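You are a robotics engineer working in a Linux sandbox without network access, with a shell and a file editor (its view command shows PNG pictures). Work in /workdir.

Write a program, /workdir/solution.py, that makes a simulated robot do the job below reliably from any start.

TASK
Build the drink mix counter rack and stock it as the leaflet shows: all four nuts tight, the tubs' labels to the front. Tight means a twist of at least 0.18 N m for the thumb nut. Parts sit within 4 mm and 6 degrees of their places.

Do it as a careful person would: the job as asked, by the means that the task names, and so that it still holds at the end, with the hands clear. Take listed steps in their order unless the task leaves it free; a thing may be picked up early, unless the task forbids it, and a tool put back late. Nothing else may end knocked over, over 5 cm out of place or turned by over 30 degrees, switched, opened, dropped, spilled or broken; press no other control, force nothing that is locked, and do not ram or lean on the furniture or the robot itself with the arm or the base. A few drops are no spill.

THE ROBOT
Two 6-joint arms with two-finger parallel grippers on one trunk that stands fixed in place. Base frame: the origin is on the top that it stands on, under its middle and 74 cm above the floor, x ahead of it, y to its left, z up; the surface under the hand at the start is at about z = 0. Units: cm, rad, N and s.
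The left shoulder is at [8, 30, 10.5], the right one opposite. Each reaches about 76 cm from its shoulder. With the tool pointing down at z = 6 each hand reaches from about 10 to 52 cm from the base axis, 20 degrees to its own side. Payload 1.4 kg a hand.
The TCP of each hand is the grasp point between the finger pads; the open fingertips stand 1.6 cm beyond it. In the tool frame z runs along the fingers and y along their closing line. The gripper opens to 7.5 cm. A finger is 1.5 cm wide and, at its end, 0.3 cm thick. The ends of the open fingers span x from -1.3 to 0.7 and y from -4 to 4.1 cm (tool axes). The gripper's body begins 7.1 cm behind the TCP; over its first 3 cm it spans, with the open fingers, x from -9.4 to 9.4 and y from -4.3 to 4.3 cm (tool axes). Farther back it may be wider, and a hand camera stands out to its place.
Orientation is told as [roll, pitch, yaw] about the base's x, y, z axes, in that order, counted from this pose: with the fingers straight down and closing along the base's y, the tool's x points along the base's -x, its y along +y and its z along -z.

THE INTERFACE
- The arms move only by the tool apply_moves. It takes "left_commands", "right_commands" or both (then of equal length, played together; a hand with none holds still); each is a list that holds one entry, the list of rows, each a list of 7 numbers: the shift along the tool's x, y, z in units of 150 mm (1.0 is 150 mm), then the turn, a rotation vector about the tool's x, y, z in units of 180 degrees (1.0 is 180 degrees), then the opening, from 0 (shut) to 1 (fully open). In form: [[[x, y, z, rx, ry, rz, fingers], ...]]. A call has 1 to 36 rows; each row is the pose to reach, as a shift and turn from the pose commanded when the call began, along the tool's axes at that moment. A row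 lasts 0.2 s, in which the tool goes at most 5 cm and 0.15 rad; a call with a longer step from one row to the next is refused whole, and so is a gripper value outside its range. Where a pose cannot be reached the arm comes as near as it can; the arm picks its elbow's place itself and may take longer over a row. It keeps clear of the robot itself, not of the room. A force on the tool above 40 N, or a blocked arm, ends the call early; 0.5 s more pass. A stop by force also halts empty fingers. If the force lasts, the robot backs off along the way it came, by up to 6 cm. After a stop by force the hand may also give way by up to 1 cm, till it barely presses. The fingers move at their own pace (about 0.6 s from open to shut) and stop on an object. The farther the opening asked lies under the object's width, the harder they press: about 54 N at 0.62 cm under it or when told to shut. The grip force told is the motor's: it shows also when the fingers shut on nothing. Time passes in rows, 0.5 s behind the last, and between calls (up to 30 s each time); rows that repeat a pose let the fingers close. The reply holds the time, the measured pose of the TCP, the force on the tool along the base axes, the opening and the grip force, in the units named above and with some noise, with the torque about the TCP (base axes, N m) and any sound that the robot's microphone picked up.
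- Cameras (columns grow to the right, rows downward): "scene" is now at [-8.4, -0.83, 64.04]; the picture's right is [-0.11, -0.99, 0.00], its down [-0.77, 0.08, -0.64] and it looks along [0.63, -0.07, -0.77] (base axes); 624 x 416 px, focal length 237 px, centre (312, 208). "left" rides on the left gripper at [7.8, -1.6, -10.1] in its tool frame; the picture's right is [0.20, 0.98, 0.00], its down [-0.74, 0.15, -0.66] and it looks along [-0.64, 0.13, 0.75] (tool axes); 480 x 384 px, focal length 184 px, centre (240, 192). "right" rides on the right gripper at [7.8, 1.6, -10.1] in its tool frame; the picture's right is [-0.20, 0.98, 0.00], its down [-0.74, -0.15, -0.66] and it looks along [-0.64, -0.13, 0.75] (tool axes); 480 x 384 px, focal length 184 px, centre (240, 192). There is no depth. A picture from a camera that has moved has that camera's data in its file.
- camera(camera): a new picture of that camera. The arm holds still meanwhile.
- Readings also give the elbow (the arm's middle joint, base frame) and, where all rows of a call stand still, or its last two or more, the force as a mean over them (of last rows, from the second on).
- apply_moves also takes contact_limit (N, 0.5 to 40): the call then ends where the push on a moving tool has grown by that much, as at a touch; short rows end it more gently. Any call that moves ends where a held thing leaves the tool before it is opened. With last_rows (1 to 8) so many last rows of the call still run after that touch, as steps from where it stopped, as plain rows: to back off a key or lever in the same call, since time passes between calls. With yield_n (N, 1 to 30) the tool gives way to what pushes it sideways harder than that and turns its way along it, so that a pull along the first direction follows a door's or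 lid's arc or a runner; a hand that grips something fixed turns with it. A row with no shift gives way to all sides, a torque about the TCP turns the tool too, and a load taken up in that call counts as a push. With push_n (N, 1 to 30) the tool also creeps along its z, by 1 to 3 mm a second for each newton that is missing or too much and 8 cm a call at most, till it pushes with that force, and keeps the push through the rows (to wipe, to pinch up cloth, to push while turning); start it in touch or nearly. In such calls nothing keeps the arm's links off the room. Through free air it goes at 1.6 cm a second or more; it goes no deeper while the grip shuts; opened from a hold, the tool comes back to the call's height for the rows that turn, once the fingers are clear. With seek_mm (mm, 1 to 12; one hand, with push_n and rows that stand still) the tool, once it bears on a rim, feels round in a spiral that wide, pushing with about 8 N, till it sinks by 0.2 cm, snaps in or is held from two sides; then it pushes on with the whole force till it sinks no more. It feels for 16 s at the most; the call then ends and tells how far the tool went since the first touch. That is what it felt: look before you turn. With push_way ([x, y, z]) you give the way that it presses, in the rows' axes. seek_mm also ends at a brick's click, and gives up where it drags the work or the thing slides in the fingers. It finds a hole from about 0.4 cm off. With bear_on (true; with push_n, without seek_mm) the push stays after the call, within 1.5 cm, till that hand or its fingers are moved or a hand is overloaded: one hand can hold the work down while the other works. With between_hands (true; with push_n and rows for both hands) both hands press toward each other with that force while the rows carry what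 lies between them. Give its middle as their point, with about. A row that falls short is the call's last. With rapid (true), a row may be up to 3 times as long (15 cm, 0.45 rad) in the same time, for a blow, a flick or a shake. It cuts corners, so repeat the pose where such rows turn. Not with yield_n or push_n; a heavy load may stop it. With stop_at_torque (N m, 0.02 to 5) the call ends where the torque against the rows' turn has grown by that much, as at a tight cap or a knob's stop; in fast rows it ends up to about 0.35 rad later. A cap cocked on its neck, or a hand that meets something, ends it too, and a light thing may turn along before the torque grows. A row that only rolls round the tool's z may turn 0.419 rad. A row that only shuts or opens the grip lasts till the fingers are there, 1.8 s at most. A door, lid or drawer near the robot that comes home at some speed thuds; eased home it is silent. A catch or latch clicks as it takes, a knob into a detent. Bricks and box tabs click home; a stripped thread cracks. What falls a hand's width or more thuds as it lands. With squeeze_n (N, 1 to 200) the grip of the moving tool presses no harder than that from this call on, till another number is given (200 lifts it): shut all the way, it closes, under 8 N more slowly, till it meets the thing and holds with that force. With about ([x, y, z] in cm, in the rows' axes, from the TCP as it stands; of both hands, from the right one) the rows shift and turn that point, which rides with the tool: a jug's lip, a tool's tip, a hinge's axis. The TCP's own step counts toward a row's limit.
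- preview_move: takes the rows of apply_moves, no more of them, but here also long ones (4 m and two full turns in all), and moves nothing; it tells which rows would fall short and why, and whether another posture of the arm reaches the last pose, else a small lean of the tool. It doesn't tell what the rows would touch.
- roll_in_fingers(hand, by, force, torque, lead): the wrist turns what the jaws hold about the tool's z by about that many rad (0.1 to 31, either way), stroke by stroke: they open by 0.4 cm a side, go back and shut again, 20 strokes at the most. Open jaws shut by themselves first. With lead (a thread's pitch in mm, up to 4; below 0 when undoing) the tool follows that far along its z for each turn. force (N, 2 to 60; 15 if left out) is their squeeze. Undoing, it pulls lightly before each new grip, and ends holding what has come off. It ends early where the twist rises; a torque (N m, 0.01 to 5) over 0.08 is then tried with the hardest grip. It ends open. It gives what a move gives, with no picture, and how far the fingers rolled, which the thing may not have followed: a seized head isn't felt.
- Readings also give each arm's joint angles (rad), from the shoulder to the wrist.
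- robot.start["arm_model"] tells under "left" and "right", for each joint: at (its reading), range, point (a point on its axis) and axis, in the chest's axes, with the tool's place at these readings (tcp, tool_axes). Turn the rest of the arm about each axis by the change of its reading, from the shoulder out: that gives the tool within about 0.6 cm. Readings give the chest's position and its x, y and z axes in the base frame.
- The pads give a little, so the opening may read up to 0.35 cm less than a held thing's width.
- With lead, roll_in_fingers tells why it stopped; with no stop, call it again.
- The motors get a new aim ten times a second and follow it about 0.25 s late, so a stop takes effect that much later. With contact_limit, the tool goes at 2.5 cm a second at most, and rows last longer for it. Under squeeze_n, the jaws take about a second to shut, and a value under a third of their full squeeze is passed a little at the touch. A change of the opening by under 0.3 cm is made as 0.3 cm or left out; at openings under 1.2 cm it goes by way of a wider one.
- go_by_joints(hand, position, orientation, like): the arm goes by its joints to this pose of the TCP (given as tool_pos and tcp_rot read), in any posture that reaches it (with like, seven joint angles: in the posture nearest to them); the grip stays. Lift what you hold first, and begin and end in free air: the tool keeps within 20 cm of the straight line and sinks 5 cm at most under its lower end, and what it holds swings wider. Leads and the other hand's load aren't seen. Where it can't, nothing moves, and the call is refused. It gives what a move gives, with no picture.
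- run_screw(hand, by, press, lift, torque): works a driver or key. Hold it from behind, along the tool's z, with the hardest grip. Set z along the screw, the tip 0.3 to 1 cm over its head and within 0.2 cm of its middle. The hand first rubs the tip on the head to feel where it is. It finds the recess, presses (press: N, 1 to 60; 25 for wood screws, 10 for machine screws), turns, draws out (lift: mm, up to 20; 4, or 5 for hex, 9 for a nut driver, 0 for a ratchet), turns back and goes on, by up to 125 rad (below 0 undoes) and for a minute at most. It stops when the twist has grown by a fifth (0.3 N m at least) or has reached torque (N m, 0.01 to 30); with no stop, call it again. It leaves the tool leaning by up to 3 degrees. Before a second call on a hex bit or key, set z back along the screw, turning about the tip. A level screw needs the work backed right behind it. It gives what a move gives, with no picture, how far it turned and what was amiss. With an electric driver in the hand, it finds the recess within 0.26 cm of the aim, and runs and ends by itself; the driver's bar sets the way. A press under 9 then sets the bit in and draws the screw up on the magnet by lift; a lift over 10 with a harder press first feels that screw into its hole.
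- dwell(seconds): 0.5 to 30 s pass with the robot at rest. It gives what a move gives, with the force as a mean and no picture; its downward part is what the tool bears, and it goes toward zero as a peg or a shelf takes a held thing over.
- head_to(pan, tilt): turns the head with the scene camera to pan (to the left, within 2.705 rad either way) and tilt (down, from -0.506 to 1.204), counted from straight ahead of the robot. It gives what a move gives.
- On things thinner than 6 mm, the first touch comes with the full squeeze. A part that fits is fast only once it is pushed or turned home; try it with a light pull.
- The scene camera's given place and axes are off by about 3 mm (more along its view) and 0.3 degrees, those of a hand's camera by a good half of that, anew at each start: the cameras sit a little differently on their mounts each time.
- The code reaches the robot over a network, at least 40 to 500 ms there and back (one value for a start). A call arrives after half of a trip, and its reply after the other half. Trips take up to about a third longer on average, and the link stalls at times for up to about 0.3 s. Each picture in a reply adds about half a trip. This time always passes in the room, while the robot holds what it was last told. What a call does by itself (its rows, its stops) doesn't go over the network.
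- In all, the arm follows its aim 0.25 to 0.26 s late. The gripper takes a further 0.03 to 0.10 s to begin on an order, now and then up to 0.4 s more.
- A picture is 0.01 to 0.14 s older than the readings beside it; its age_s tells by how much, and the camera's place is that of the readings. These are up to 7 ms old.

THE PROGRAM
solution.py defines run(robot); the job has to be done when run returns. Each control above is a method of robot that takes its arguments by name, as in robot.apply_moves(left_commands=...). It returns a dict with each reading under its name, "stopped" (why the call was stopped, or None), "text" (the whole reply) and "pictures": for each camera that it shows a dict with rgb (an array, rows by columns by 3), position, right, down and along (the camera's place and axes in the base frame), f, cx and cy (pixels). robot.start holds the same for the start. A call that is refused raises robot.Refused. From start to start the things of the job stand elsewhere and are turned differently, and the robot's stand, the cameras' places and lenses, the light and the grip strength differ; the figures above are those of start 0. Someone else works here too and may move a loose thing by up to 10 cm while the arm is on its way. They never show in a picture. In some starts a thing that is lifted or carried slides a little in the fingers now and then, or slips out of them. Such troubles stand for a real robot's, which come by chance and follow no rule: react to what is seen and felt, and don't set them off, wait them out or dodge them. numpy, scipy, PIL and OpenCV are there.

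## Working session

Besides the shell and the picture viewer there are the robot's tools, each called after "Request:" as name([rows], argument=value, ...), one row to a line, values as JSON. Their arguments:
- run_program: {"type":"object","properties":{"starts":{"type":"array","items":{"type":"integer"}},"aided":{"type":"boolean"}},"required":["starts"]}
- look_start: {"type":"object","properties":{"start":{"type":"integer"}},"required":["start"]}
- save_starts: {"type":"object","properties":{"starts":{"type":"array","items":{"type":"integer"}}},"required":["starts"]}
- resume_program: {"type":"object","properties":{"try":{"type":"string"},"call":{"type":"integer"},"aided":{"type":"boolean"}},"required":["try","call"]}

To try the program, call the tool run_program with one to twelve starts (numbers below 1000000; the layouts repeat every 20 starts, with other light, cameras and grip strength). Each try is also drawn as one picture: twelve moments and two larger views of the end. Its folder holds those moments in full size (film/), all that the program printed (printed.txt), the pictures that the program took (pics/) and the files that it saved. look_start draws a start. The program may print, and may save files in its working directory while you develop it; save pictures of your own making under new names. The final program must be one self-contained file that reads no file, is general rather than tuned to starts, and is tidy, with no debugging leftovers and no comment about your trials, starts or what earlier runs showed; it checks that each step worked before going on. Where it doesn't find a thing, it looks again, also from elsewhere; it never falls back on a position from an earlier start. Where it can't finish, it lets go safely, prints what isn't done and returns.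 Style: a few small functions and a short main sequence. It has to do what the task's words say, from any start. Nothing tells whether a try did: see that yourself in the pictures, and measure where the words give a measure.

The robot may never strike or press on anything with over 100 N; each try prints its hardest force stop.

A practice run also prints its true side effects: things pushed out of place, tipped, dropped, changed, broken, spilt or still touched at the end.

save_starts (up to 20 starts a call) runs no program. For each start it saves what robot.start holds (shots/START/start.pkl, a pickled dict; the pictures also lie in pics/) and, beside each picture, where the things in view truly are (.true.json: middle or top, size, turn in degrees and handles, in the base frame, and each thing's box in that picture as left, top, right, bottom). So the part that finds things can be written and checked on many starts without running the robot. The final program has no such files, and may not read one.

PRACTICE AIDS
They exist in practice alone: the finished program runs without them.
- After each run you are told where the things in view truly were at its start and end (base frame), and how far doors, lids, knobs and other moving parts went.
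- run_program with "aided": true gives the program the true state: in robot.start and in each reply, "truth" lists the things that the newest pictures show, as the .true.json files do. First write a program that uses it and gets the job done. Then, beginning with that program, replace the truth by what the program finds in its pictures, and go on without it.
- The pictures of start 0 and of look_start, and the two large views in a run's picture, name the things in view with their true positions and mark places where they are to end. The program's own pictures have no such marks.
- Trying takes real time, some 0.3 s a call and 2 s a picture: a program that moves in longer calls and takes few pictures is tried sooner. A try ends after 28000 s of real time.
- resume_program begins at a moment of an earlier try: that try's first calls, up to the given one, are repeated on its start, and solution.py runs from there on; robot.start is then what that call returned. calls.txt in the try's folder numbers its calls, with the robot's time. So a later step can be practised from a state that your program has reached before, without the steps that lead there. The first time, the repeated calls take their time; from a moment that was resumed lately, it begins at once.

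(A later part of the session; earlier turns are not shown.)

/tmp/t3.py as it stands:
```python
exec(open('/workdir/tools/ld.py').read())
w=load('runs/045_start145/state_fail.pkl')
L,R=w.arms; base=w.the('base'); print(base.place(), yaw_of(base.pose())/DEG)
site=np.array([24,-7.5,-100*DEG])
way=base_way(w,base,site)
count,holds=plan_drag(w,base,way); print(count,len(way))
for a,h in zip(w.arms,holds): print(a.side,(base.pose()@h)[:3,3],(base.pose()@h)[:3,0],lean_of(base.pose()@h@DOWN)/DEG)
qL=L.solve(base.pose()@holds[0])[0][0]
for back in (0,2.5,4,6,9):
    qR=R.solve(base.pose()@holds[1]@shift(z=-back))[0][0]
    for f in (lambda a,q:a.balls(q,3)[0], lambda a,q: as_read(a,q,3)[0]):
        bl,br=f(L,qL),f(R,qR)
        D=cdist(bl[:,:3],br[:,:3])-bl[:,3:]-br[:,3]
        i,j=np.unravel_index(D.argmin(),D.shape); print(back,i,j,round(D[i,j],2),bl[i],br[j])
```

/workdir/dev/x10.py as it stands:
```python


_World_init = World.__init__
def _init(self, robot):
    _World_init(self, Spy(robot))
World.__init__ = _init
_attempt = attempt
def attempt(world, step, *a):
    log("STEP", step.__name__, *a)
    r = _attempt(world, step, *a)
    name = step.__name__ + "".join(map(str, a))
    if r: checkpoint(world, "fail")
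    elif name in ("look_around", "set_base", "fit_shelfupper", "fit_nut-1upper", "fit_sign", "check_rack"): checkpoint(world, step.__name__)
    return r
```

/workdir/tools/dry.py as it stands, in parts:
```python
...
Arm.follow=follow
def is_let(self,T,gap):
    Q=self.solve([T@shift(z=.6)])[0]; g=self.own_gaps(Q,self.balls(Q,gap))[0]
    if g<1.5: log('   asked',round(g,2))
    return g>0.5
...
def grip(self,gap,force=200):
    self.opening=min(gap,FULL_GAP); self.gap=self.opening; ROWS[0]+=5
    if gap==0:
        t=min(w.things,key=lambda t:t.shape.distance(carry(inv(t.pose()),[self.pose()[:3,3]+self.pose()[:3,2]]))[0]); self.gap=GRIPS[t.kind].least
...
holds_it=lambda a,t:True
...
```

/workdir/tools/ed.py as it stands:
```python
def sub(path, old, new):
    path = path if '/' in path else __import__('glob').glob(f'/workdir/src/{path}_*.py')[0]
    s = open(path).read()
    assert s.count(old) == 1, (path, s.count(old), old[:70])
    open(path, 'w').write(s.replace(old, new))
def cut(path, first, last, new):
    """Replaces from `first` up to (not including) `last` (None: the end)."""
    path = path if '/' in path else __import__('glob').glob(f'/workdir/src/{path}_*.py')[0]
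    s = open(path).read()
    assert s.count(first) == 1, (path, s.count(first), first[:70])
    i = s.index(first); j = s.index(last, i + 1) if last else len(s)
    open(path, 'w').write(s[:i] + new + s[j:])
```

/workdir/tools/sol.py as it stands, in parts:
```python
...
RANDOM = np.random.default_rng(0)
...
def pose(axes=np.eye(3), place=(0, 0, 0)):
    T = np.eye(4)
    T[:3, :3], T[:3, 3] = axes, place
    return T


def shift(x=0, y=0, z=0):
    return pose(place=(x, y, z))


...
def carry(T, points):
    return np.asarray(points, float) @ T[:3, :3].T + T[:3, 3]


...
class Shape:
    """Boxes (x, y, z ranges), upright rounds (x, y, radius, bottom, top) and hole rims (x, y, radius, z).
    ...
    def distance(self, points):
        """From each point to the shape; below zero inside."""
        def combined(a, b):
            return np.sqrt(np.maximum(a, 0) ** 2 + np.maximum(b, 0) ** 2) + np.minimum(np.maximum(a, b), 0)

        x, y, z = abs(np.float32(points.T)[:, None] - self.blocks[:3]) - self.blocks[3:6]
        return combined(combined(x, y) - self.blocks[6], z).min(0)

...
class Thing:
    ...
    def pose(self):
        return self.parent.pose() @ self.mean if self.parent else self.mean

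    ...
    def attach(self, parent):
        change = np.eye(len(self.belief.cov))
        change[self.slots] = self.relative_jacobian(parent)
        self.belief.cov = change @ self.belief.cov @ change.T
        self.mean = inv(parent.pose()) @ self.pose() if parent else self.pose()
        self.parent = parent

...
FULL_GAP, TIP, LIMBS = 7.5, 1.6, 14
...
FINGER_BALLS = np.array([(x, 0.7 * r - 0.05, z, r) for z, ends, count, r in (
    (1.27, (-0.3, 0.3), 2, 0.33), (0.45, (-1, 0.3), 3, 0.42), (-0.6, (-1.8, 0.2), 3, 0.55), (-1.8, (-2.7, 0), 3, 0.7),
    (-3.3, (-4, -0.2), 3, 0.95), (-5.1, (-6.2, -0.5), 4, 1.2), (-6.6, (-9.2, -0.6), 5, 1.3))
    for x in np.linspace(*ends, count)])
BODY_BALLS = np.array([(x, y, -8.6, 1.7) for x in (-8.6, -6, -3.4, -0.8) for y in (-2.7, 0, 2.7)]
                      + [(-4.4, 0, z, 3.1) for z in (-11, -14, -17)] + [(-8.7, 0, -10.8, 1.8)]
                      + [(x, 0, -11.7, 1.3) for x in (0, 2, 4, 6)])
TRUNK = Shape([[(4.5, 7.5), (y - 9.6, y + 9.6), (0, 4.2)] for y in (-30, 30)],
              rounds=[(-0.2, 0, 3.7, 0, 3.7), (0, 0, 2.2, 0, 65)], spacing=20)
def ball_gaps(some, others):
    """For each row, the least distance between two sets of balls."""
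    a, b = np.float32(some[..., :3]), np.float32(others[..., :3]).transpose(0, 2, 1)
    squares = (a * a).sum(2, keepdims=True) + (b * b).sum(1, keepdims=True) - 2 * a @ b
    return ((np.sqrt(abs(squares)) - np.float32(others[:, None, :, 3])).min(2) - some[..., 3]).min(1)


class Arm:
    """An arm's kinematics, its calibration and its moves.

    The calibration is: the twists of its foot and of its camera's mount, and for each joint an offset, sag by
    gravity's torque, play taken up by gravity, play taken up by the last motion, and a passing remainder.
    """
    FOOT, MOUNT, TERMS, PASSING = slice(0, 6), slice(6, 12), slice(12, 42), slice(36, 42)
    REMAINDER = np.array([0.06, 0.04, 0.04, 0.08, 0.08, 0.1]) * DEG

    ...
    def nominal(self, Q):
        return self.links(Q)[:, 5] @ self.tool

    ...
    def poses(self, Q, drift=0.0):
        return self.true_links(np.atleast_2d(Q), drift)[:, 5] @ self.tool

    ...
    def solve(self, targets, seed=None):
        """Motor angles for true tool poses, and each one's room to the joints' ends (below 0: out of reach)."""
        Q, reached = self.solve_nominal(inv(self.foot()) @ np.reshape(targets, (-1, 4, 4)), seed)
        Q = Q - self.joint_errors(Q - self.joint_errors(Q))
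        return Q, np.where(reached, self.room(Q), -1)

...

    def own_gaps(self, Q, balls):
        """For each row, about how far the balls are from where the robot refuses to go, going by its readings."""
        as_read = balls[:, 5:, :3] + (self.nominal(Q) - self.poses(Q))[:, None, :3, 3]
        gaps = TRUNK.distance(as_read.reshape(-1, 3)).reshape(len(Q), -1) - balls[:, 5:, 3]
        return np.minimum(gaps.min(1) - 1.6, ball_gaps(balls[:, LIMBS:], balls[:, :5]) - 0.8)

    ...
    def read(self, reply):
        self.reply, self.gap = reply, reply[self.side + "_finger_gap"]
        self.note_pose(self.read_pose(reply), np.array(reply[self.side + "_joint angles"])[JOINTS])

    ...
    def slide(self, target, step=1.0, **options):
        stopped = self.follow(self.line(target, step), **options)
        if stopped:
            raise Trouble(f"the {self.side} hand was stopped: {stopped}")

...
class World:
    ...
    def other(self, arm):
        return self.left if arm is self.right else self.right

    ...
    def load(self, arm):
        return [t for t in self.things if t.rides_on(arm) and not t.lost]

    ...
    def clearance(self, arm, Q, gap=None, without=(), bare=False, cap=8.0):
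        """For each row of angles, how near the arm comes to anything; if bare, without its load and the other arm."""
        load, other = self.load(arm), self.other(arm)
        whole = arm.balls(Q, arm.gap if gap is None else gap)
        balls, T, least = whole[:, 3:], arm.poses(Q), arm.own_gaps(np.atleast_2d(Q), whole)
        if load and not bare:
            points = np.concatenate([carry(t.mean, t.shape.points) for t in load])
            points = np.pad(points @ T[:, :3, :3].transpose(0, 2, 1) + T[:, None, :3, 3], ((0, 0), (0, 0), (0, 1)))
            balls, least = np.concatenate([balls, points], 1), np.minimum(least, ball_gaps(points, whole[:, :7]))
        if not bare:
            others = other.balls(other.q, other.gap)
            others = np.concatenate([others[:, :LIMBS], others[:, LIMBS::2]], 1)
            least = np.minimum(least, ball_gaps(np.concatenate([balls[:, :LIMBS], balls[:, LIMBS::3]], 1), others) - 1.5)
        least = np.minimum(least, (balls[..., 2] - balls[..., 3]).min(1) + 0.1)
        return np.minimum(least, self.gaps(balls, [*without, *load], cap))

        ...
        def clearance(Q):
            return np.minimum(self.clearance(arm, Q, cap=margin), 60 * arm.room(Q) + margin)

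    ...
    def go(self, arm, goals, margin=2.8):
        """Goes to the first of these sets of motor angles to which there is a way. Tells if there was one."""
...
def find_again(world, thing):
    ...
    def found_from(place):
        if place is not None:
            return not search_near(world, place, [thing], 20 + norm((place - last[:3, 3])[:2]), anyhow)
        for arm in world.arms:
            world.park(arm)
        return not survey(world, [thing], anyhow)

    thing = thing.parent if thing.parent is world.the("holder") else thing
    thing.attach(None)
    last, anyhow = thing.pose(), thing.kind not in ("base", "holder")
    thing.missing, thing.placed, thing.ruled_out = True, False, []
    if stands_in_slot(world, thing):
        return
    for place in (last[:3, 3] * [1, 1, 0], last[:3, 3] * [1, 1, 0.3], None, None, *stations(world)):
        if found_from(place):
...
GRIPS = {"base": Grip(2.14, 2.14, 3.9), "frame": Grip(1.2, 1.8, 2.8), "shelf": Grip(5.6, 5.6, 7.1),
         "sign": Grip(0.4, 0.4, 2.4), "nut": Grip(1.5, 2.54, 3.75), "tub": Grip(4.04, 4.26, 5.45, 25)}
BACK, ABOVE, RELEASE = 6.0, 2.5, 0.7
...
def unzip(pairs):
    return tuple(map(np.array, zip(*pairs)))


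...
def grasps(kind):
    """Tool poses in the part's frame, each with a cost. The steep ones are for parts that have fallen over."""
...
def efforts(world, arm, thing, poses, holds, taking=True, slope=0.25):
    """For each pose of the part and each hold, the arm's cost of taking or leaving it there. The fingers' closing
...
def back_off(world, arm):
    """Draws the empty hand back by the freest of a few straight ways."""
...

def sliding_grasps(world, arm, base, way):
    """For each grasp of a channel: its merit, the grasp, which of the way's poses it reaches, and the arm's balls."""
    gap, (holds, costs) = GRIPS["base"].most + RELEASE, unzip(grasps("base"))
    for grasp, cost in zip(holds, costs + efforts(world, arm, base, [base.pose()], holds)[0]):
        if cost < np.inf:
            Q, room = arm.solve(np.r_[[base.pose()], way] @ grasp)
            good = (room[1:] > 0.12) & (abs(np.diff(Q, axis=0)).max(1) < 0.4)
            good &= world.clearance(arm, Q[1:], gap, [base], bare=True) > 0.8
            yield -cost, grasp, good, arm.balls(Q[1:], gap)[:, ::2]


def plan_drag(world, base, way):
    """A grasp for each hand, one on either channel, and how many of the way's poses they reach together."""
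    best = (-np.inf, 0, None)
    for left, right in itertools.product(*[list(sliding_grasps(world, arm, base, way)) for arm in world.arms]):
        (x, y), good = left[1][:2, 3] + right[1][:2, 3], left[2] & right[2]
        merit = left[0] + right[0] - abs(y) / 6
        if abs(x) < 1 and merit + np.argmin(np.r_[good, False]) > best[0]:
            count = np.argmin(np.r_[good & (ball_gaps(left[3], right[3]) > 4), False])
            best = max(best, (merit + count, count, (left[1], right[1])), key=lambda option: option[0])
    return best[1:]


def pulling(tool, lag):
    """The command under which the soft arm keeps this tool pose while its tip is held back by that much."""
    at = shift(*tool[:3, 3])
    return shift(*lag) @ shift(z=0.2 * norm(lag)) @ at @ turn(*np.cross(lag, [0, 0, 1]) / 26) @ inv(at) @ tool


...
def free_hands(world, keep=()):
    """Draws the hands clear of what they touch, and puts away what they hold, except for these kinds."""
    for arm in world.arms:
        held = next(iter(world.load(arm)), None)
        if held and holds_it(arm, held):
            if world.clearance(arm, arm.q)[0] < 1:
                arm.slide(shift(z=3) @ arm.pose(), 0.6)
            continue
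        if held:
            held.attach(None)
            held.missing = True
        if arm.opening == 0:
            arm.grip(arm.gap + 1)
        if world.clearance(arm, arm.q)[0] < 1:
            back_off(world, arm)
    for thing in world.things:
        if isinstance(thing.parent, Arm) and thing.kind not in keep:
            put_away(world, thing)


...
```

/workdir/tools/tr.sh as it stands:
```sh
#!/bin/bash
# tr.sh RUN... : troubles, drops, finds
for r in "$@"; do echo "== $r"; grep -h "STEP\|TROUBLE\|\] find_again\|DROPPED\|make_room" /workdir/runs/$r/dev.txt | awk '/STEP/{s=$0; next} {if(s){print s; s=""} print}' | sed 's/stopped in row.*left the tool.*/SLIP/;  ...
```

```bash
cd /workdir; rm -rf /tmp/src_045; cp -r src /tmp/src_045; cat tools/ed.py; cat tools/dryall.sh; python3 - <<'E'
exec(open('tools/ed.py').read())
sub('c','''TRUNK = Shape(''','''OUTLINE = np.r_[2:LIMBS + len(BODY_BALLS) + 1, [-k - n for k in (1, 1 + len(FINGER_BALLS)) for n in (0, 4, 10, 16, 21)]]
TRUNK = Shape(''')
sub('c','''class Arm:''','''def arm_gaps(some, others):
    """For each row, how much nearer to each other two arms with these outlines may come."""
    return np.minimum(*map(ball_gaps, some, others)) - 1.5


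class Arm:''')
cut('c','''    def own_gaps(self, Q, balls):''','''    def is_let(''','''    def as_read(self, Q, balls):
        """Where the robot, going by its readings, takes these balls to be."""
        return balls + (self.nominal(Q) - self.poses(Q))[:, None, :, 3]

    def own_gaps(self, Q, balls):
        """For each row, about how far the balls are from where the robot refuses to go."""
        as_read = self.as_read(Q, balls[:, 5:])
        gaps = TRUNK.distance(as_read[..., :3].reshape(-1, 3)).reshape(len(balls), -1) - as_read[..., 3]
        return np.minimum(gaps.min(1) - 1.6, ball_gaps(balls[:, LIMBS:], balls[:, :5]) - 0.8)

    def outlines(self, Q, balls):
        """What the other arm has to keep clear of: some of the balls, and the same as the robot has them."""
        as_read = self.as_read(Q, balls)
        as_read[:, 4:7, 3] += 1.8
        return balls[:, OUTLINE], as_read[:, OUTLINE]

''')
cut('d','''        load, other = self.load(arm), self.other(arm)
        whole''','''        least = np.minimum(least, (balls[..., 2]''','''        load, other = self.load(arm), self.other(arm)
        whole = arm.balls(Q, arm.gap if gap is None else gap)
        balls, T, least = whole[:, 3:], arm.poses(Q), arm.own_gaps(Q, whole)
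        if not bare:
            others = other.outlines(other.q, other.balls(other.q, other.gap))
            least = np.minimum(least, arm_gaps(arm.outlines(Q, whole), others))
        if load and not bare:
            points = np.concatenate([carry(t.mean, t.shape.points) for t in load])
            points = np.pad(points @ T[:, :3, :3].transpose(0, 2, 1) + T[:, None, :3, 3], ((0, 0), (0, 0), (0, 1)))
            least = np.min([least, ball_gaps(points, whole[:, :7]), ball_gaps(points[:, ::3], others[0]) - 1.5], axis=0)
            balls = np.concatenate([balls, points], 1)
''')
cut('g','''def sliding_grasps(''','''def pulling(''','''def sliding_grasps(world, arm, base, way):
    """For each grasp of a channel: its merit, the grasp, which of the way's poses it reaches, and the arm's outlines,
    first over the base and then along the way. After troubles the merits vary."""
    gap, (holds, costs) = GRIPS["base"].most + RELEASE, unzip(grasps("base"))
    costs = costs + efforts(world, arm, base, [base.pose()], holds)[0] + RANDOM.exponential(world.troubles, len(costs))
    for grasp, cost in zip(holds, costs):
        if cost < np.inf:
            Q, room = arm.solve(np.r_[[base.pose()], way] @ grasp)
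            good = (room[1:] > 0.12) & (abs(np.diff(Q, axis=0)).max(1) < 0.4)
            good &= world.clearance(arm, Q[1:], gap, [base], bare=True) > 0.8
            Q[0] = arm.solve(base.pose() @ grasp @ shift(z=-4 * (arm is world.right)))[0][0]
            yield -cost, grasp, good, arm.outlines(Q, arm.balls(Q, gap))


def plan_drag(world, base, way):
    """A grasp for each hand, one on either channel, and how many of the way's poses they reach together."""
    best = (-np.inf, 0, None)
    for left, right in itertools.product(*[list(sliding_grasps(world, arm, base, way)) for arm in world.arms]):
        (x, y), good = left[1][:2, 3] + right[1][:2, 3], left[2] & right[2]
        merit = left[0] + right[0] - abs(y) / 6
        if abs(x) < 1 and merit + np.argmin(np.r_[good, False]) > best[0]:
            apart = arm_gaps(left[3], right[3]) > 1
            count = np.argmin(np.r_[good & apart[1:] & apart[0], False])
            best = max(best, (merit + count, count, (left[1], right[1])), key=lambda option: option[0])
    return best[1:]


''')
cut('k','''    for arm in world.arms:
        held = next''','''    for thing in world.things:
        if isinstance(thing.parent, Arm) and''','''    for arm in world.arms:
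        held = next(iter(world.load(arm)), None)
        if held and not holds_it(arm, held):
            held.attach(None)
            held.missing = True
        if arm.opening == 0 and not world.load(arm):
            arm.grip(arm.gap + 1)
        if world.clearance(arm, arm.q)[0] < 1:
            with contextlib.suppress(Trouble):
                arm.slide(shift(z=3) @ arm.pose(), 0.6) if world.load(arm) else back_off(world, arm)
''')
E
tools/build.sh dev/dev.py dev/x10.py; cat >> /tmp/t3.py <<'E'
print(OUTLINE, FINGER_BALLS[[-1,-5,-11,-17,-22]])
E
sed -i '1a def as_read(a, Q, gap):\n    m = a.mean.copy(); a.mean = m * 0; b = a.balls(Q, gap); a.mean = m; return b' /tmp/t3.py; python3 /tmp/t3.py; cat tools/dry.py | head -80
```

```text
def sub(path, old, new):
    path = path if '/' in path else __import__('glob').glob(f'/workdir/src/{path}_*.py')[0]
    s = open(path).read()
    assert s.count(old) == 1, (path, s.count(old), old[:70])
    open(path, 'w').write(s.replace(old, new))
def cut(path, first, last, new):
    """Replaces from `first` up to (not including) `last` (None: the end)."""
    path = path if '/' in path else __import__('glob').glob(f'/workdir/src/{path}_*.py')[0]
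    s = open(path).read()
    assert s.count(first) == 1, (path, s.count(first), first[:70])
    i = s.index(first); j = s.index(last, i + 1) if last else len(s)
    open(path, 'w').write(s[:i] + new + s[j:])
#!/bin/bash
cd /workdir; export OMP_NUM_THREADS=1 OPENBLAS_NUM_THREADS=1
echo ${@:-$(seq 0 19)} | tr ' ' '\n' | xargs -P 2 -I{} sh -c 'timeout 280 python3 tools/dry.py {} 2>&1 | grep -v ^checkpoint | tail -n 8 | grep -v "^missing" | cut -c1-220'
[ 24.11 -10.83   0.08] 177.01031836814806
19 23
left [ 34.46 -17.93   2.87] [ 0.04  0.86 -0.5 ] 30.013839172863833
right [13.75 -4.23  2.95] [-0.05 -0.86 -0.5 ] 29.987765764678223
0 7 12 5.37 [25.4   1.25 29.73  4.  ] [15.   -3.04 22.88  3.8 ]
0 4 12 5.15 [17.89 10.51 26.72  5.5 ] [12.95 -2.81 24.08  3.8 ]
2.5 7 12 4.87 [25.4   1.25 29.73  4.  ] [15.02 -4.3  25.04  3.8 ]
2.5 7 12 4.72 [23.58  1.18 30.33  4.  ] [12.98 -4.09 26.23  3.8 ]
4 7 12 4.8 [25.4   1.25 29.73  4.  ] [15.04 -5.06 26.33  3.8 ]
4 7 12 4.69 [23.58  1.18 30.33  4.  ] [13.01 -4.85 27.52  3.8 ]
6 7 12 4.98 [25.4   1.25 29.73  4.  ] [15.06 -6.07 28.06  3.8 ]
6 7 12 4.93 [23.58  1.18 30.33  4.  ] [13.04 -5.88 29.24  3.8 ]
9 7 12 5.8 [25.4   1.25 29.73  4.  ] [15.12 -7.6  30.64  3.8 ]
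9 7 12 5.83 [23.58  1.18 30.33  4.  ] [13.11 -7.41 31.82  3.8 ]
[  2   3   4   5   6   7   8   9  10  11  12  13  14  15  16  17  18  19  20  21  22  23  24  25  26  27  28  29  30  31  32  33  34  -1  -5 -11 -17 -22 -24 -28 -34 -40
 -45] [[-0.6   0.86 -6.6   1.3 ]
 [-9.2   0.86 -6.6   1.3 ]
 [-2.1   0.61 -3.3   0.95]
 [-0.8   0.34 -0.6   0.55]
 [ 0.3   0.18  1.27  0.33]]
"""Dry run: perfect perception and execution, to test planning on a saved start."""
import sys,pickle,time,glob,json,os
exec(open('/workdir/tools/sol.py').read())
N=int(sys.argv[1]); VERB=len(sys.argv)>2
start=pickle.load(open(f'/workdir/shots/{N}/start.pkl','rb'))
truth=json.load(open(glob.glob(f'/workdir/shots/{N}/pics/*scene*.true.json')[0]))
truth=truth if isinstance(truth,list) else truth.get('things',truth)
class Refused(Exception): pass
class R: pass
R.start=start; R.Refused=Refused
T0=time.time(); ROWS=[0]; EV=[]
def log(*a):
    s=' '.join(map(str,a))
    if VERB: print(f'{time.time()-T0:.0f}',s)
    if s.startswith(('TROUBLE','drag','move_on_table')) or 'plan' in s: EV.append(s)
World.__init__=_World_init; w=World(R); w.view=lambda a:None; w.study=lambda *a:{}
SEED=int(os.environ.get('SEED',0)); rng=np.random.default_rng(N+100+1000*SEED); RANDOM=np.random.default_rng(SEED)
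for a in w.arms:
    a.mean[:3]=np.array([1.4,.35*a.sign,-.3])+rng.normal(size=3)*.3; a.mean[3:6]=rng.normal(size=3)*.5*DEG
    a.mean[12:18]=np.array([0,0,0,2,0,0])*DEG+rng.normal(size=6)*np.array([.6,.6,.6,1.5,1.5,4])*DEG
expect_parts(w); parts=[t for t in w.things if t.missing]; w.surveyed=True
for k,fl,T,e in truth_list(truth):
    t=next((t for t in parts if t.kind==k and t.flavour==fl and t.missing),None)
    if t: t.mean=planar(*T[:2,3],yaw_of(T)); t.missing=False; t.confirmed=True
h=w.all('holder')[0]
sg=[T for k,fl,T,e in truth_list(truth) if k=='sign'][0]
fr=min([T for k,fl,T,e in truth_list(truth) if k=='frame'],key=lambda T:norm(T[:3,3]-sg[:3,3]))
h.mean=planar(*fr[:2,3],yaw_of(fr)); h.missing=False
if carry(inv(h.mean),sg[:3,3])[0]>0: print('holder flipped?')
if any(t.missing for t in parts): print('missing',[str(t) for t in parts if t.missing])
for t in parts:
    if t.missing: t.missing=False; t.mean=planar(22+rng.random()*8,30+rng.random()*6,0)
find_bounds(w,Colours(w,w.head.view(start['pictures']['scene'])))
def move(aims,**o):
    for a,rows in aims.items(): a.q=np.array(rows[-1])-0; a.lead=np.zeros(6); ROWS[0]+=len(rows)+3
def follow(self,path,free=True,**o):
    self.q=np.array(path[-1]); ROWS[0]+=len(path)+3
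Arm.follow=follow
def is_let(self,T,gap):
    Q=self.solve([T@shift(z=.6)])[0]; g=self.own_gaps(Q,self.balls(Q,gap))[0]
    if g<1.5: log('   asked',round(g,2))
    return g>0.5
Arm.is_let=is_let
def grip(self,gap,force=200):
    self.opening=min(gap,FULL_GAP); self.gap=self.opening; ROWS[0]+=5
    if gap==0:
        t=min(w.things,key=lambda t:t.shape.distance(carry(inv(t.pose()),[self.pose()[:3,3]+self.pose()[:3,2]]))[0]); self.gap=GRIPS[t.kind].least
Arm.grip=grip
holds_it=lambda a,t:True
search=lambda *a,**k:True
shows=lambda w,a,t:True
label_doubt=lambda t:0
def search_near(w,place,things,*a):
    for t in things: t.missing=False
    return []
def drag(w,base,way):
    count,holds=plan_drag(w,base,way); log('drag',count,'of',len(way))
    if count<min(3,len(way)): raise Trouble('the hands cannot slide the base on')
    w.park(w.right)
    for arm,g in zip(w.arms,holds): close_in(w,arm,base,g)
    base.put(None,way[count-1]@planar(*rng.normal(size=3)*[.3,.3,.02]),ON_TABLE)
    for arm,g in zip(w.arms,holds):
        arm.q=arm.solve(base.pose()@g)[0][0]; arm.grip(2.84)
    for arm in w.arms: back_off(w,arm)
def fit_nut(w,side,level):
    nut=w.at('nut',stud(w,side,level)) or set_nut(w,side,level)
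    foot=stud(w,side,level)[:3,3]
    ranges={arm:free_turn(w,arm,nut,foot) for arm in w.arms}; arm=max(ranges,key=lambda a:np.ptp(ranges[a])); low,high=ranges[arm]
    log('   plan turn',arm.side,round((high-low)/DEG))
    if high-low<(30-3*w.troubles)*DEG: raise Trouble('neither hand can turn a nut')
    w.work_with(arm).grip(LOOSE_GAP); reach(w,arm,*[nut_tool(foot,high,t) for t in (3,2.3)])
    arm.advance(nut_tool(foot,high)); nut.mean=nut.mean@shift(z=-.55); back_off(w,arm)
for a in w.arms: a.q=a.solve(a.parked())[0][0]
out=[]
try:
    for step,*args in [(set_base,),(fit_frame,1),(fit_frame,-1),(fit_shelf,'lower'),(fit_shelf,'upper'),*[(fit_nut,s,l) for l in STEPS for s in (1,-1)],(fit_sign,),*[(stock,l,p) for l in STOCK for p in (0,1,-1)],(check_rack,),(withdraw,)]:
        EV.clear(); r=_attempt(w,step,*args)
        if r: raise Trouble(r)
        out.append(step.__name__.replace('fit_','')[:2]+''.join('D' if e.startswith('drag') else 'm' if e.startswith('move_on') else '!' if e.startswith('TROUBLE') else '' for e in EV)+''.join(':'+e.split()[-1] for e in EV if 'plan turn' in e))
        out[-1]+=''.join(e[e.index(']')+1:] for e in EV if 'plan site' in e)
```

```bash
cd /workdir; (SEED=1 tools/dryall.sh > /tmp/dry1.txt 2>&1 &) ; cat tools/tubs.py | head -30; python3 tools/tubs.py 045_start146 045_start147 045_start149 045_start154 045_start157 045_start159 2>&1 | cut -c1-200 | head -70; tools/tr.sh 045_start146 045_start147 045_start149 045_start154 045_start157 045_start159 | cut -c1-170 | head -70
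```

```text
import sys,re,numpy as np
num=r'[-\d.]+'
def vec(s): return np.array([float(x) for x in re.findall(num,s[s.index('[',s.index(']')+1):s.index(']',s.index(']')+1)])])
for run in sys.argv[1:]:
    L=open(f'runs/{run}/dev.txt').read().split('\n'); fl=None; n=0; instock=False; rec=None
    print(run)
    for l in L:
        if 'STEP' in l: instock='stock' in l or 'check_rack' in l; name=l.split('STEP')[1]
        if not instock: continue
        if '   floor' in l: fl=vec(l); n+=1
        if '   holding' in l and fl is not None and 'TRUE' in l: rec=dict(fl=fl,n=n,h=vec(l),hy=l.split('yaw')[1].split()[0],ht=l.split('tilt')[1].split()[0],p=l.split('pitch')[1]); fl=None;n=0
        if '   backed' in l and rec and 'TRUE' in l: rec.update(b=vec(l),by=l.split('yaw')[1].split()[0])
        if '   end' in l and rec and 'b' in rec:
            e=vec(l); f=rec['fl']
            # rack axes (x across = -y, y back = +x) for the truth
            h=rec['h']; b=rec['b']
            print(f"{name:16s} n{rec['n']} est {f[0]:5.2f} {f[1]:5.2f} {f[2]:5.2f} t{np.hypot(f[3],f[4]):3.1f} y{f[5]:4.1f} | hold {-h[1]:5.2f} {h[0]:5.2f} {h[2]:5.2f} t{rec['ht']} y{rec['hy']} p{rec['p']} | back {-b[1]:5.2f} {b[0]:5.2f} y{rec['by']} | end {e[0]:5.2f} {e[1]:5.2f} t{np.hypot(e[3],e[4]):3.1f} y{e[5]:4.1f}", l.split(']')[-1])
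045_start146
 stock upper 0   n2 est  0.03  0.07  0.09 t0.3 y-0.9 | hold -0.00  0.00  0.10 t0 y-90.0 p 40 | back  0.10  0.00 y-90.0 | end  0.17 -0.07 t0.2 y-1.9  True 1
 stock upper 1   n1 est  0.11  0.01  0.17 t0.3 y 0.5 | hold  0.15  0.10  0.10 t0 y-92.0 p 39 | back  0.15  0.10 y-92.0 | end  0.16 -0.01 t0.4 y-0.5  True 0
 stock upper -1  n1 est -0.02 -0.06  0.18 t0.1 y-0.1 | hold -0.05  0.00  0.10 t1 y-90.0 p 31 | back -0.15  0.10 y-90.0 | end -0.02  0.01 t0.0 y-1.3  True 1
 stock lower 0   n3 est -0.09  0.07  0.16 t0.5 y 0.0 | hold  0.10  0.00  0.10 t2 y-87.0 p 2 | back  0.10 -0.10 y-87.0 | end -0.02 -0.11 t0.5 y-0.8  True 1
 stock lower 1   n7 est -0.04  0.09  0.17 t0.4 y-0.1 | hold  0.15  0.20  0.20 t2 y-90.0 p 9 | back  0.25  0.30 y-90.0 | end  0.12  0.22 t0.0 y 0.9  True 1
 stock lower -1  n1 est  0.09 -0.05  0.26 t0.3 y 0.2 | hold  0.05  0.00  0.30 t0 y-89.0 p 41 | back  0.05  0.00 y-89.0 | end  0.04 -0.07 t0.1 y-0.1  True 1
045_start147
 stock upper 0   n1 est -0.08  0.01  0.15 t0.1 y 0.2 | hold -0.10  0.10  0.10 t1 y-89.0 p 41 | back -0.10  0.10 y-89.0 | end -0.09  0.05 t0.3 y-1.0  True 1
 stock upper 1   n3 est -0.05  0.06  0.03 t0.1 y 0.1 | hold  0.05  0.30  0.00 t0 y-90.0 p 40 | back  0.05  0.30 y-90.0 | end  0.04  0.07 t0.2 y-0.2  True 0
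 stock upper -1  n2 est  0.01  0.02  0.22 t0.4 y 0.2 | hold -0.05  0.10  0.20 t0 y-89.0 p 50 | back -0.10  0.10 y-89.0 | end  0.05 -0.02 t0.1 y-0.2  True 1
 stock lower 0   n1 est  0.03  0.07  0.05 t0.3 y 0.5 | hold  0.20  0.20  0.00 t1 y-90.0 p 39 | back  0.20  0.20 y-90.0 | end  0.01  0.06 t0.1 y 0.2  True 1
 stock lower 1   n5 est -0.03 -0.04  0.16 t0.3 y 0.1 | hold  0.15  0.10  0.20 t1 y-91.0 p 10 | back  0.15  0.20 y-91.0 | end  0.10  0.10 t0.1 y-0.3  True 1
 stock lower -1  n2 est -0.06  0.04  0.30 t0.4 y-0.1 | hold  0.05  0.20  0.10 t2 y-90.0 p 28 | back  0.05  0.20 y-90.0 | end -0.01  0.09 t0.2 y-1.2  True 1
045_start149
 stock upper 0   n1 est -0.04 -0.04  0.10 t0.2 y-0.3 | hold -0.00 -0.10  0.10 t1 y-89.0 p 39 | back -0.10 -0.10 y-89.0 | end -0.15 -0.07 t0.2 y-1.1  True 1
 stock upper 1   n2 est  0.06  0.03  0.10 t0.5 y-1.3 | hold -0.05  0.00  0.10 t3 y-90.0 p 49 | back -0.05  0.10 y-89.0 | end -0.16  0.19 t0.2 y-1.3  True 1
 stock upper -1  n4 est  0.09 -0.04  0.10 t0.4 y-0.4 | hold  0.15  0.00  0.10 t2 y-91.0 p 39 | back  0.05  0.00 y-91.0 | end  0.03 -0.05 t0.3 y-0.3  True 1
 stock lower 0   n3 est  0.03 -0.00  0.05 t0.2 y-0.0 | hold -0.10  0.00  0.30 t1 y-86.0 p 9 | back -0.20  0.00 y-86.0 | end -0.20 -0.00 t0.2 y 1.0  True 2
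 stock lower 1   n1 est -0.10 -0.04  0.20 t0.2 y 0.3 | hold  0.05 -0.10  0.20 t1 y-88.0 p 41 | back  0.05  0.00 y-88.0 | end  0.01 -0.00 t0.1 y 0.4  True 1
 stock lower -1  n2 est -0.06  0.02  0.09 t0.3 y 0.2 | hold -0.15 -0.00  0.10 t1 y-89.0 p 52 | back -0.15 -0.00 y-89.0 | end -0.06 -0.08 t0.0 y-0.6  True 1
045_start154
 stock upper 0   n3 est -0.01 -0.02  0.16 t0.1 y-1.0 | hold -0.00  0.30  0.10 t1 y-88.0 p 40 | back -0.00  0.30 y-88.0 | end -0.03  0.21 t0.1 y-1.1  True 1
 stock upper 1   n1 est -0.01  0.08  0.15 t0.3 y-0.1 | hold  0.05  0.10  0.10 t1 y-88.0 p 48 | back  0.15  0.10 y-88.0 | end  0.10 -0.01 t0.1 y-0.2  True 0
 stock upper -1  n1 est  0.01  0.05  0.16 t0.1 y 0.2 | hold  0.15  0.10  0.20 t0 y-88.0 p 50 | back -0.00  0.30 y-88.0 | end  0.17 -0.06 t0.4 y-0.1  True 1
 stock lower 0   n1 est -0.02  0.03  0.15 t0.4 y-0.2 | hold -0.20  0.10  0.00 t1 y-88.0 p 40 | back -0.20  0.20 y-88.0 | end -0.03  0.03 t0.2 y-1.1  True 1
 stock lower 1   n4 est  0.03  0.00  0.16 t0.3 y 0.3 | hold  0.05  0.00  0.10 t3 y-90.0 p 53 | back  0.15  0.00 y-90.0 | end  0.20  0.03 t0.0 y-0.1  True 1
 stock lower -1  n2 est  0.04  0.08  0.10 t0.1 y-0.2 | hold -0.15 -0.00  0.10 t2 y-89.0 p 11 | back -0.15 -0.10 y-89.0 | end -0.06  0.01 t0.2 y 1.8  True 3
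045_start157
 stock upper 0   n1 est  0.02 -0.09  0.15 t0.2 y-0.1 | hold  0.20  0.00  0.10 t1 y-90.0 p 40 | back  0.30  0.00 y-90.0 | end  0.32 -0.04 t0.2 y-1.3  True 1
 stock upper 0   n1 est  0.02 -0.09  0.15 t0.2 y-0.1 | hold  0.20  0.00  0.10 t1 y-90.0 p 40 | back  0.30  0.00 y-90.0 | end  0.31 -0.02 t0.2 y-1.3  True 1
 stock upper 0   n1 est  0.10 -0.05  0.27 t0.3 y-0.2 | hold  0.20 -0.20  0.20 t0 y-89.0 p 40 | back  0.20 -0.20 y-89.0 | end  0.10 -0.09 t0.4 y 0.2  True 1
 stock upper 1   n4 est -0.11  0.04  0.15 t0.2 y 1.1 | hold -0.05  0.00  0.00 t1 y-85.0 p 41 | back -0.05  0.00 y-85.0 | end -0.36 -0.02 t0.1 y 3.3  True 1
 stock upper 1   n4 est -0.11  0.04  0.15 t0.2 y 1.1 | hold -0.05  0.00  0.00 t1 y-85.0 p 41 | back -0.05  0.00 y-85.0 | end -0.31 -0.02 t0.2 y 3.3  True 1
 stock upper 1   n7 est -0.19  0.06  0.21 t1.0 y 0.2 | hold  0.15  0.00  0.10 t2 y-91.0 p 48 | back  0.25  0.00 y-91.0 | end  0.12  0.18 t0.1 y-0.7  True 1
 stock upper -1  n4 est  0.00  0.02  0.20 t0.6 y 0.3 | hold  0.05  0.00  0.20 t1 y-90.0 p 50 | back  0.05  0.00 y-90.0 | end  0.03  0.03 t0.0 y 0.5  True 2
 stock lower 0   n6 est -0.01  0.06  0.23 t0.3 y-0.2 | hold -0.00  0.20  0.20 t1 y-91.0 p 51 | back -0.10  0.20 y-91.0 | end -0.02  0.13 t0.1 y-1.2  True 1
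 stock lower 1   n6 est  0.08 -0.02  0.11 t0.3 y 0.3 | hold  0.25  0.10  0.10 t1 y-91.0 p 49 | back  0.35  0.10 y-91.0 | end  0.39 -0.04 t0.2 y 0.2  True 1
 stock lower 1   n6 est  0.08 -0.02  0.11 t0.3 y 0.3 | hold  0.25  0.10  0.10 t1 y-91.0 p 49 | back  0.35  0.10 y-91.0 | end  0.37 -0.02 t0.2 y-0.8  True 1
 stock lower 1   n4 est  0.00  0.07  0.22 t0.2 y-0.1 | hold  0.25  0.20  0.20 t0 y-90.0 p 49 | back  0.25  0.20 y-90.0 | end  0.47  0.01 t0.0 y-0.2  True 1
 stock lower 1   n4 est  0.00  0.07  0.22 t0.2 y-0.1 | hold  0.25  0.20  0.20 t0 y-90.0 p 49 | back  0.25  0.20 y-90.0 | end  0.37  0.04 t0.1 y-0.2  True 0
 stock lower 1   n1 est  0.03  0.03  0.04 t0.2 y 0.1 | hold  0.15  0.10  0.00 t0 y-89.0 p 50 | back  0.15  0.10 y-89.0 | end  0.20  0.05 t0.1 y-0.8  True 1
 stock lower -1  n1 est -0.01 -0.04  0.18 t0.3 y-0.4 | hold  0.15  0.10  0.30 t2 y-90.0 p 8 | back  0.25  0.10 y-90.0 | end  0.23  0.08 t0.1 y-0.4  True 2
045_start159
 stock upper 0   n1 est  0.01 -0.04  0.13 t0.3 y-1.3 | hold  0.10 -0.20  0.10 t1 y-91.0 p 40 | back -0.00 -0.20 y-91.0 | end -0.02 -0.09 t0.2 y-1.3  True 1
 stock upper 1   n1 est  0.01  0.02  0.15 t0.3 y-0.1 | hold  0.05 -0.01  0.10 t1 y-93.0 p 51 | back  0.15  0.09 y-93.0 | end  0.19  0.14 t0.2 y-1.1  True 1
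 stock upper -1  n6 est  0.02  0.10  0.06 t0.3 y-0.4 | hold  0.05  0.11  0.00 t1 y-93.0 p 39 | back  0.05  0.11 y-93.0 | end  0.06  0.12 t0.1 y-0.4  True 1
 stock lower 0   n3 est  0.07  0.02  0.15 t0.3 y-0.0 | hold  0.10  0.10  0.10 t1 y-93.0 p 40 | back  0.10  0.10 y-93.0 | end  0.03  0.11 t0.1 y-0.2  True 1
 stock lower 1   n1 est -0.09  0.03  0.14 t0.2 y 0.5 | hold  0.05  0.09  0.20 t2 y-91.0 p 18 | back  0.15  0.09 y-91.0 | end  0.23  0.18 t0.1 y 0.7  True 1
 stock lower 1   n1 est -0.09  0.03  0.14 t0.2 y 0.5 | hold  0.05  0.09  0.20 t2 y-91.0 p 18 | back  0.15  0.09 y-91.0 | end  0.22  0.16 t0.0 y-0.3  True 1
 stock lower 1   n6 est -0.07 -0.07  0.10 t0.3 y-1.0 | hold  0.05 -0.01  0.10 t2 y-96.0 p 48 | back -0.05  0.09 y-96.0 | end -0.08  0.06 t0.0 y-1.9  True 1
 stock lower -1  n1 est  0.03 -0.06  0.23 t0.4 y 0.3 | hold  0.05 -0.29  0.30 t0 y-95.0 p 30 | back  0.15 -0.29 y-95.0 | end  0.12 -0.34 t0.1 y-1.7  True 2
 stock lower -1  n1 est  0.03 -0.06  0.23 t0.4 y 0.3 | hold  0.05 -0.29  0.30 t0 y-95.0 p 30 | back  0.15 -0.29 y-95.0 | end  0.13 -0.33 t0.1 y-2.7  True 1
 stock lower -1  n2 est -0.08  0.06  0.18 t0.4 y-0.0 | hold  0.15  0.11  0.30 t1 y-91.0 p 9 | back  0.25  0.11 y-91.0 | end  0.25  0.16 t0.1 y 1.0  True 3
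 stock lower -1  n2 est -0.08  0.06  0.18 t0.4 y-0.0 | hold  0.15  0.11  0.30 t1 y-91.0 p 9 | back  0.25  0.11 y-91.0 | end  0.24  0.13 t0.1 y 0.0  True 2
 stock lower -1  n2 est -0.02 -0.01  0.13 t0.8 y 0.1 | hold -0.15 -0.09  0.10 t1 y-92.0 p 50 | back -0.15 -0.09 y-92.0 | end -0.00 -0.07 t0.1 y-0.9  True 1
== 045_start146
[4 16s] STEP look_around
[12 36s] TROUBLE no viewpoint
== 045_start147
[38 118s] STEP set_base
[68 176s] TROUBLE set_base the right arm was stopped on its way: SLIP
[69 177s] find_again nut@[16.79 -1.34 5.86]
[79 210s] TROUBLE set_base the nut has been moved 
== 045_start149
[138 294s] STEP fit_frame 1
[185 386s] TROUBLE fit_frame the frame does not sit right 
== 045_start154
[45 135s] STEP set_base
[90 232s] TROUBLE set_base the nut has been moved 
== 045_start157
[407 721s] STEP stock upper 0
[449 806s] TROUBLE stock the lemon tub does not sit right 
[484 865s] STEP stock upper 1
[502 902s] TROUBLE stock the right arm was stopped on its way: SLIP
[503 902s] find_again lemon tub@[ 37.29 -19.88 11.42]
[555 989s] TROUBLE stock the lemon tub does not sit right 
[743 1254s] STEP stock lower 1
[805 1362s] TROUBLE stock the orange tub does not sit right 
[855 1433s] TROUBLE stock the orange tub does not sit right 
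== 045_start159
[408 848s] STEP stock upper 1
[422 882s] TROUBLE stock the fingers do not get round the lemon tub 
[458 945s] STEP stock upper -1
[480 1004s] find_again lemon tub@[ 42. -39.22 -0.01]
[484 1013s] TROUBLE stock the lemon tub was not at its place 
[581 1177s] STEP stock lower 1
[621 1275s] TROUBLE stock the orange tub does not sit right 
[672 1347s] STEP stock lower -1
[688 1402s] TROUBLE no viewpoint
[703 1439s] TROUBLE stock the orange tub does not sit right 
[720 1480s] TROUBLE no viewpoint
[739 1525s] TROUBLE stock the orange tub does not sit right 
```

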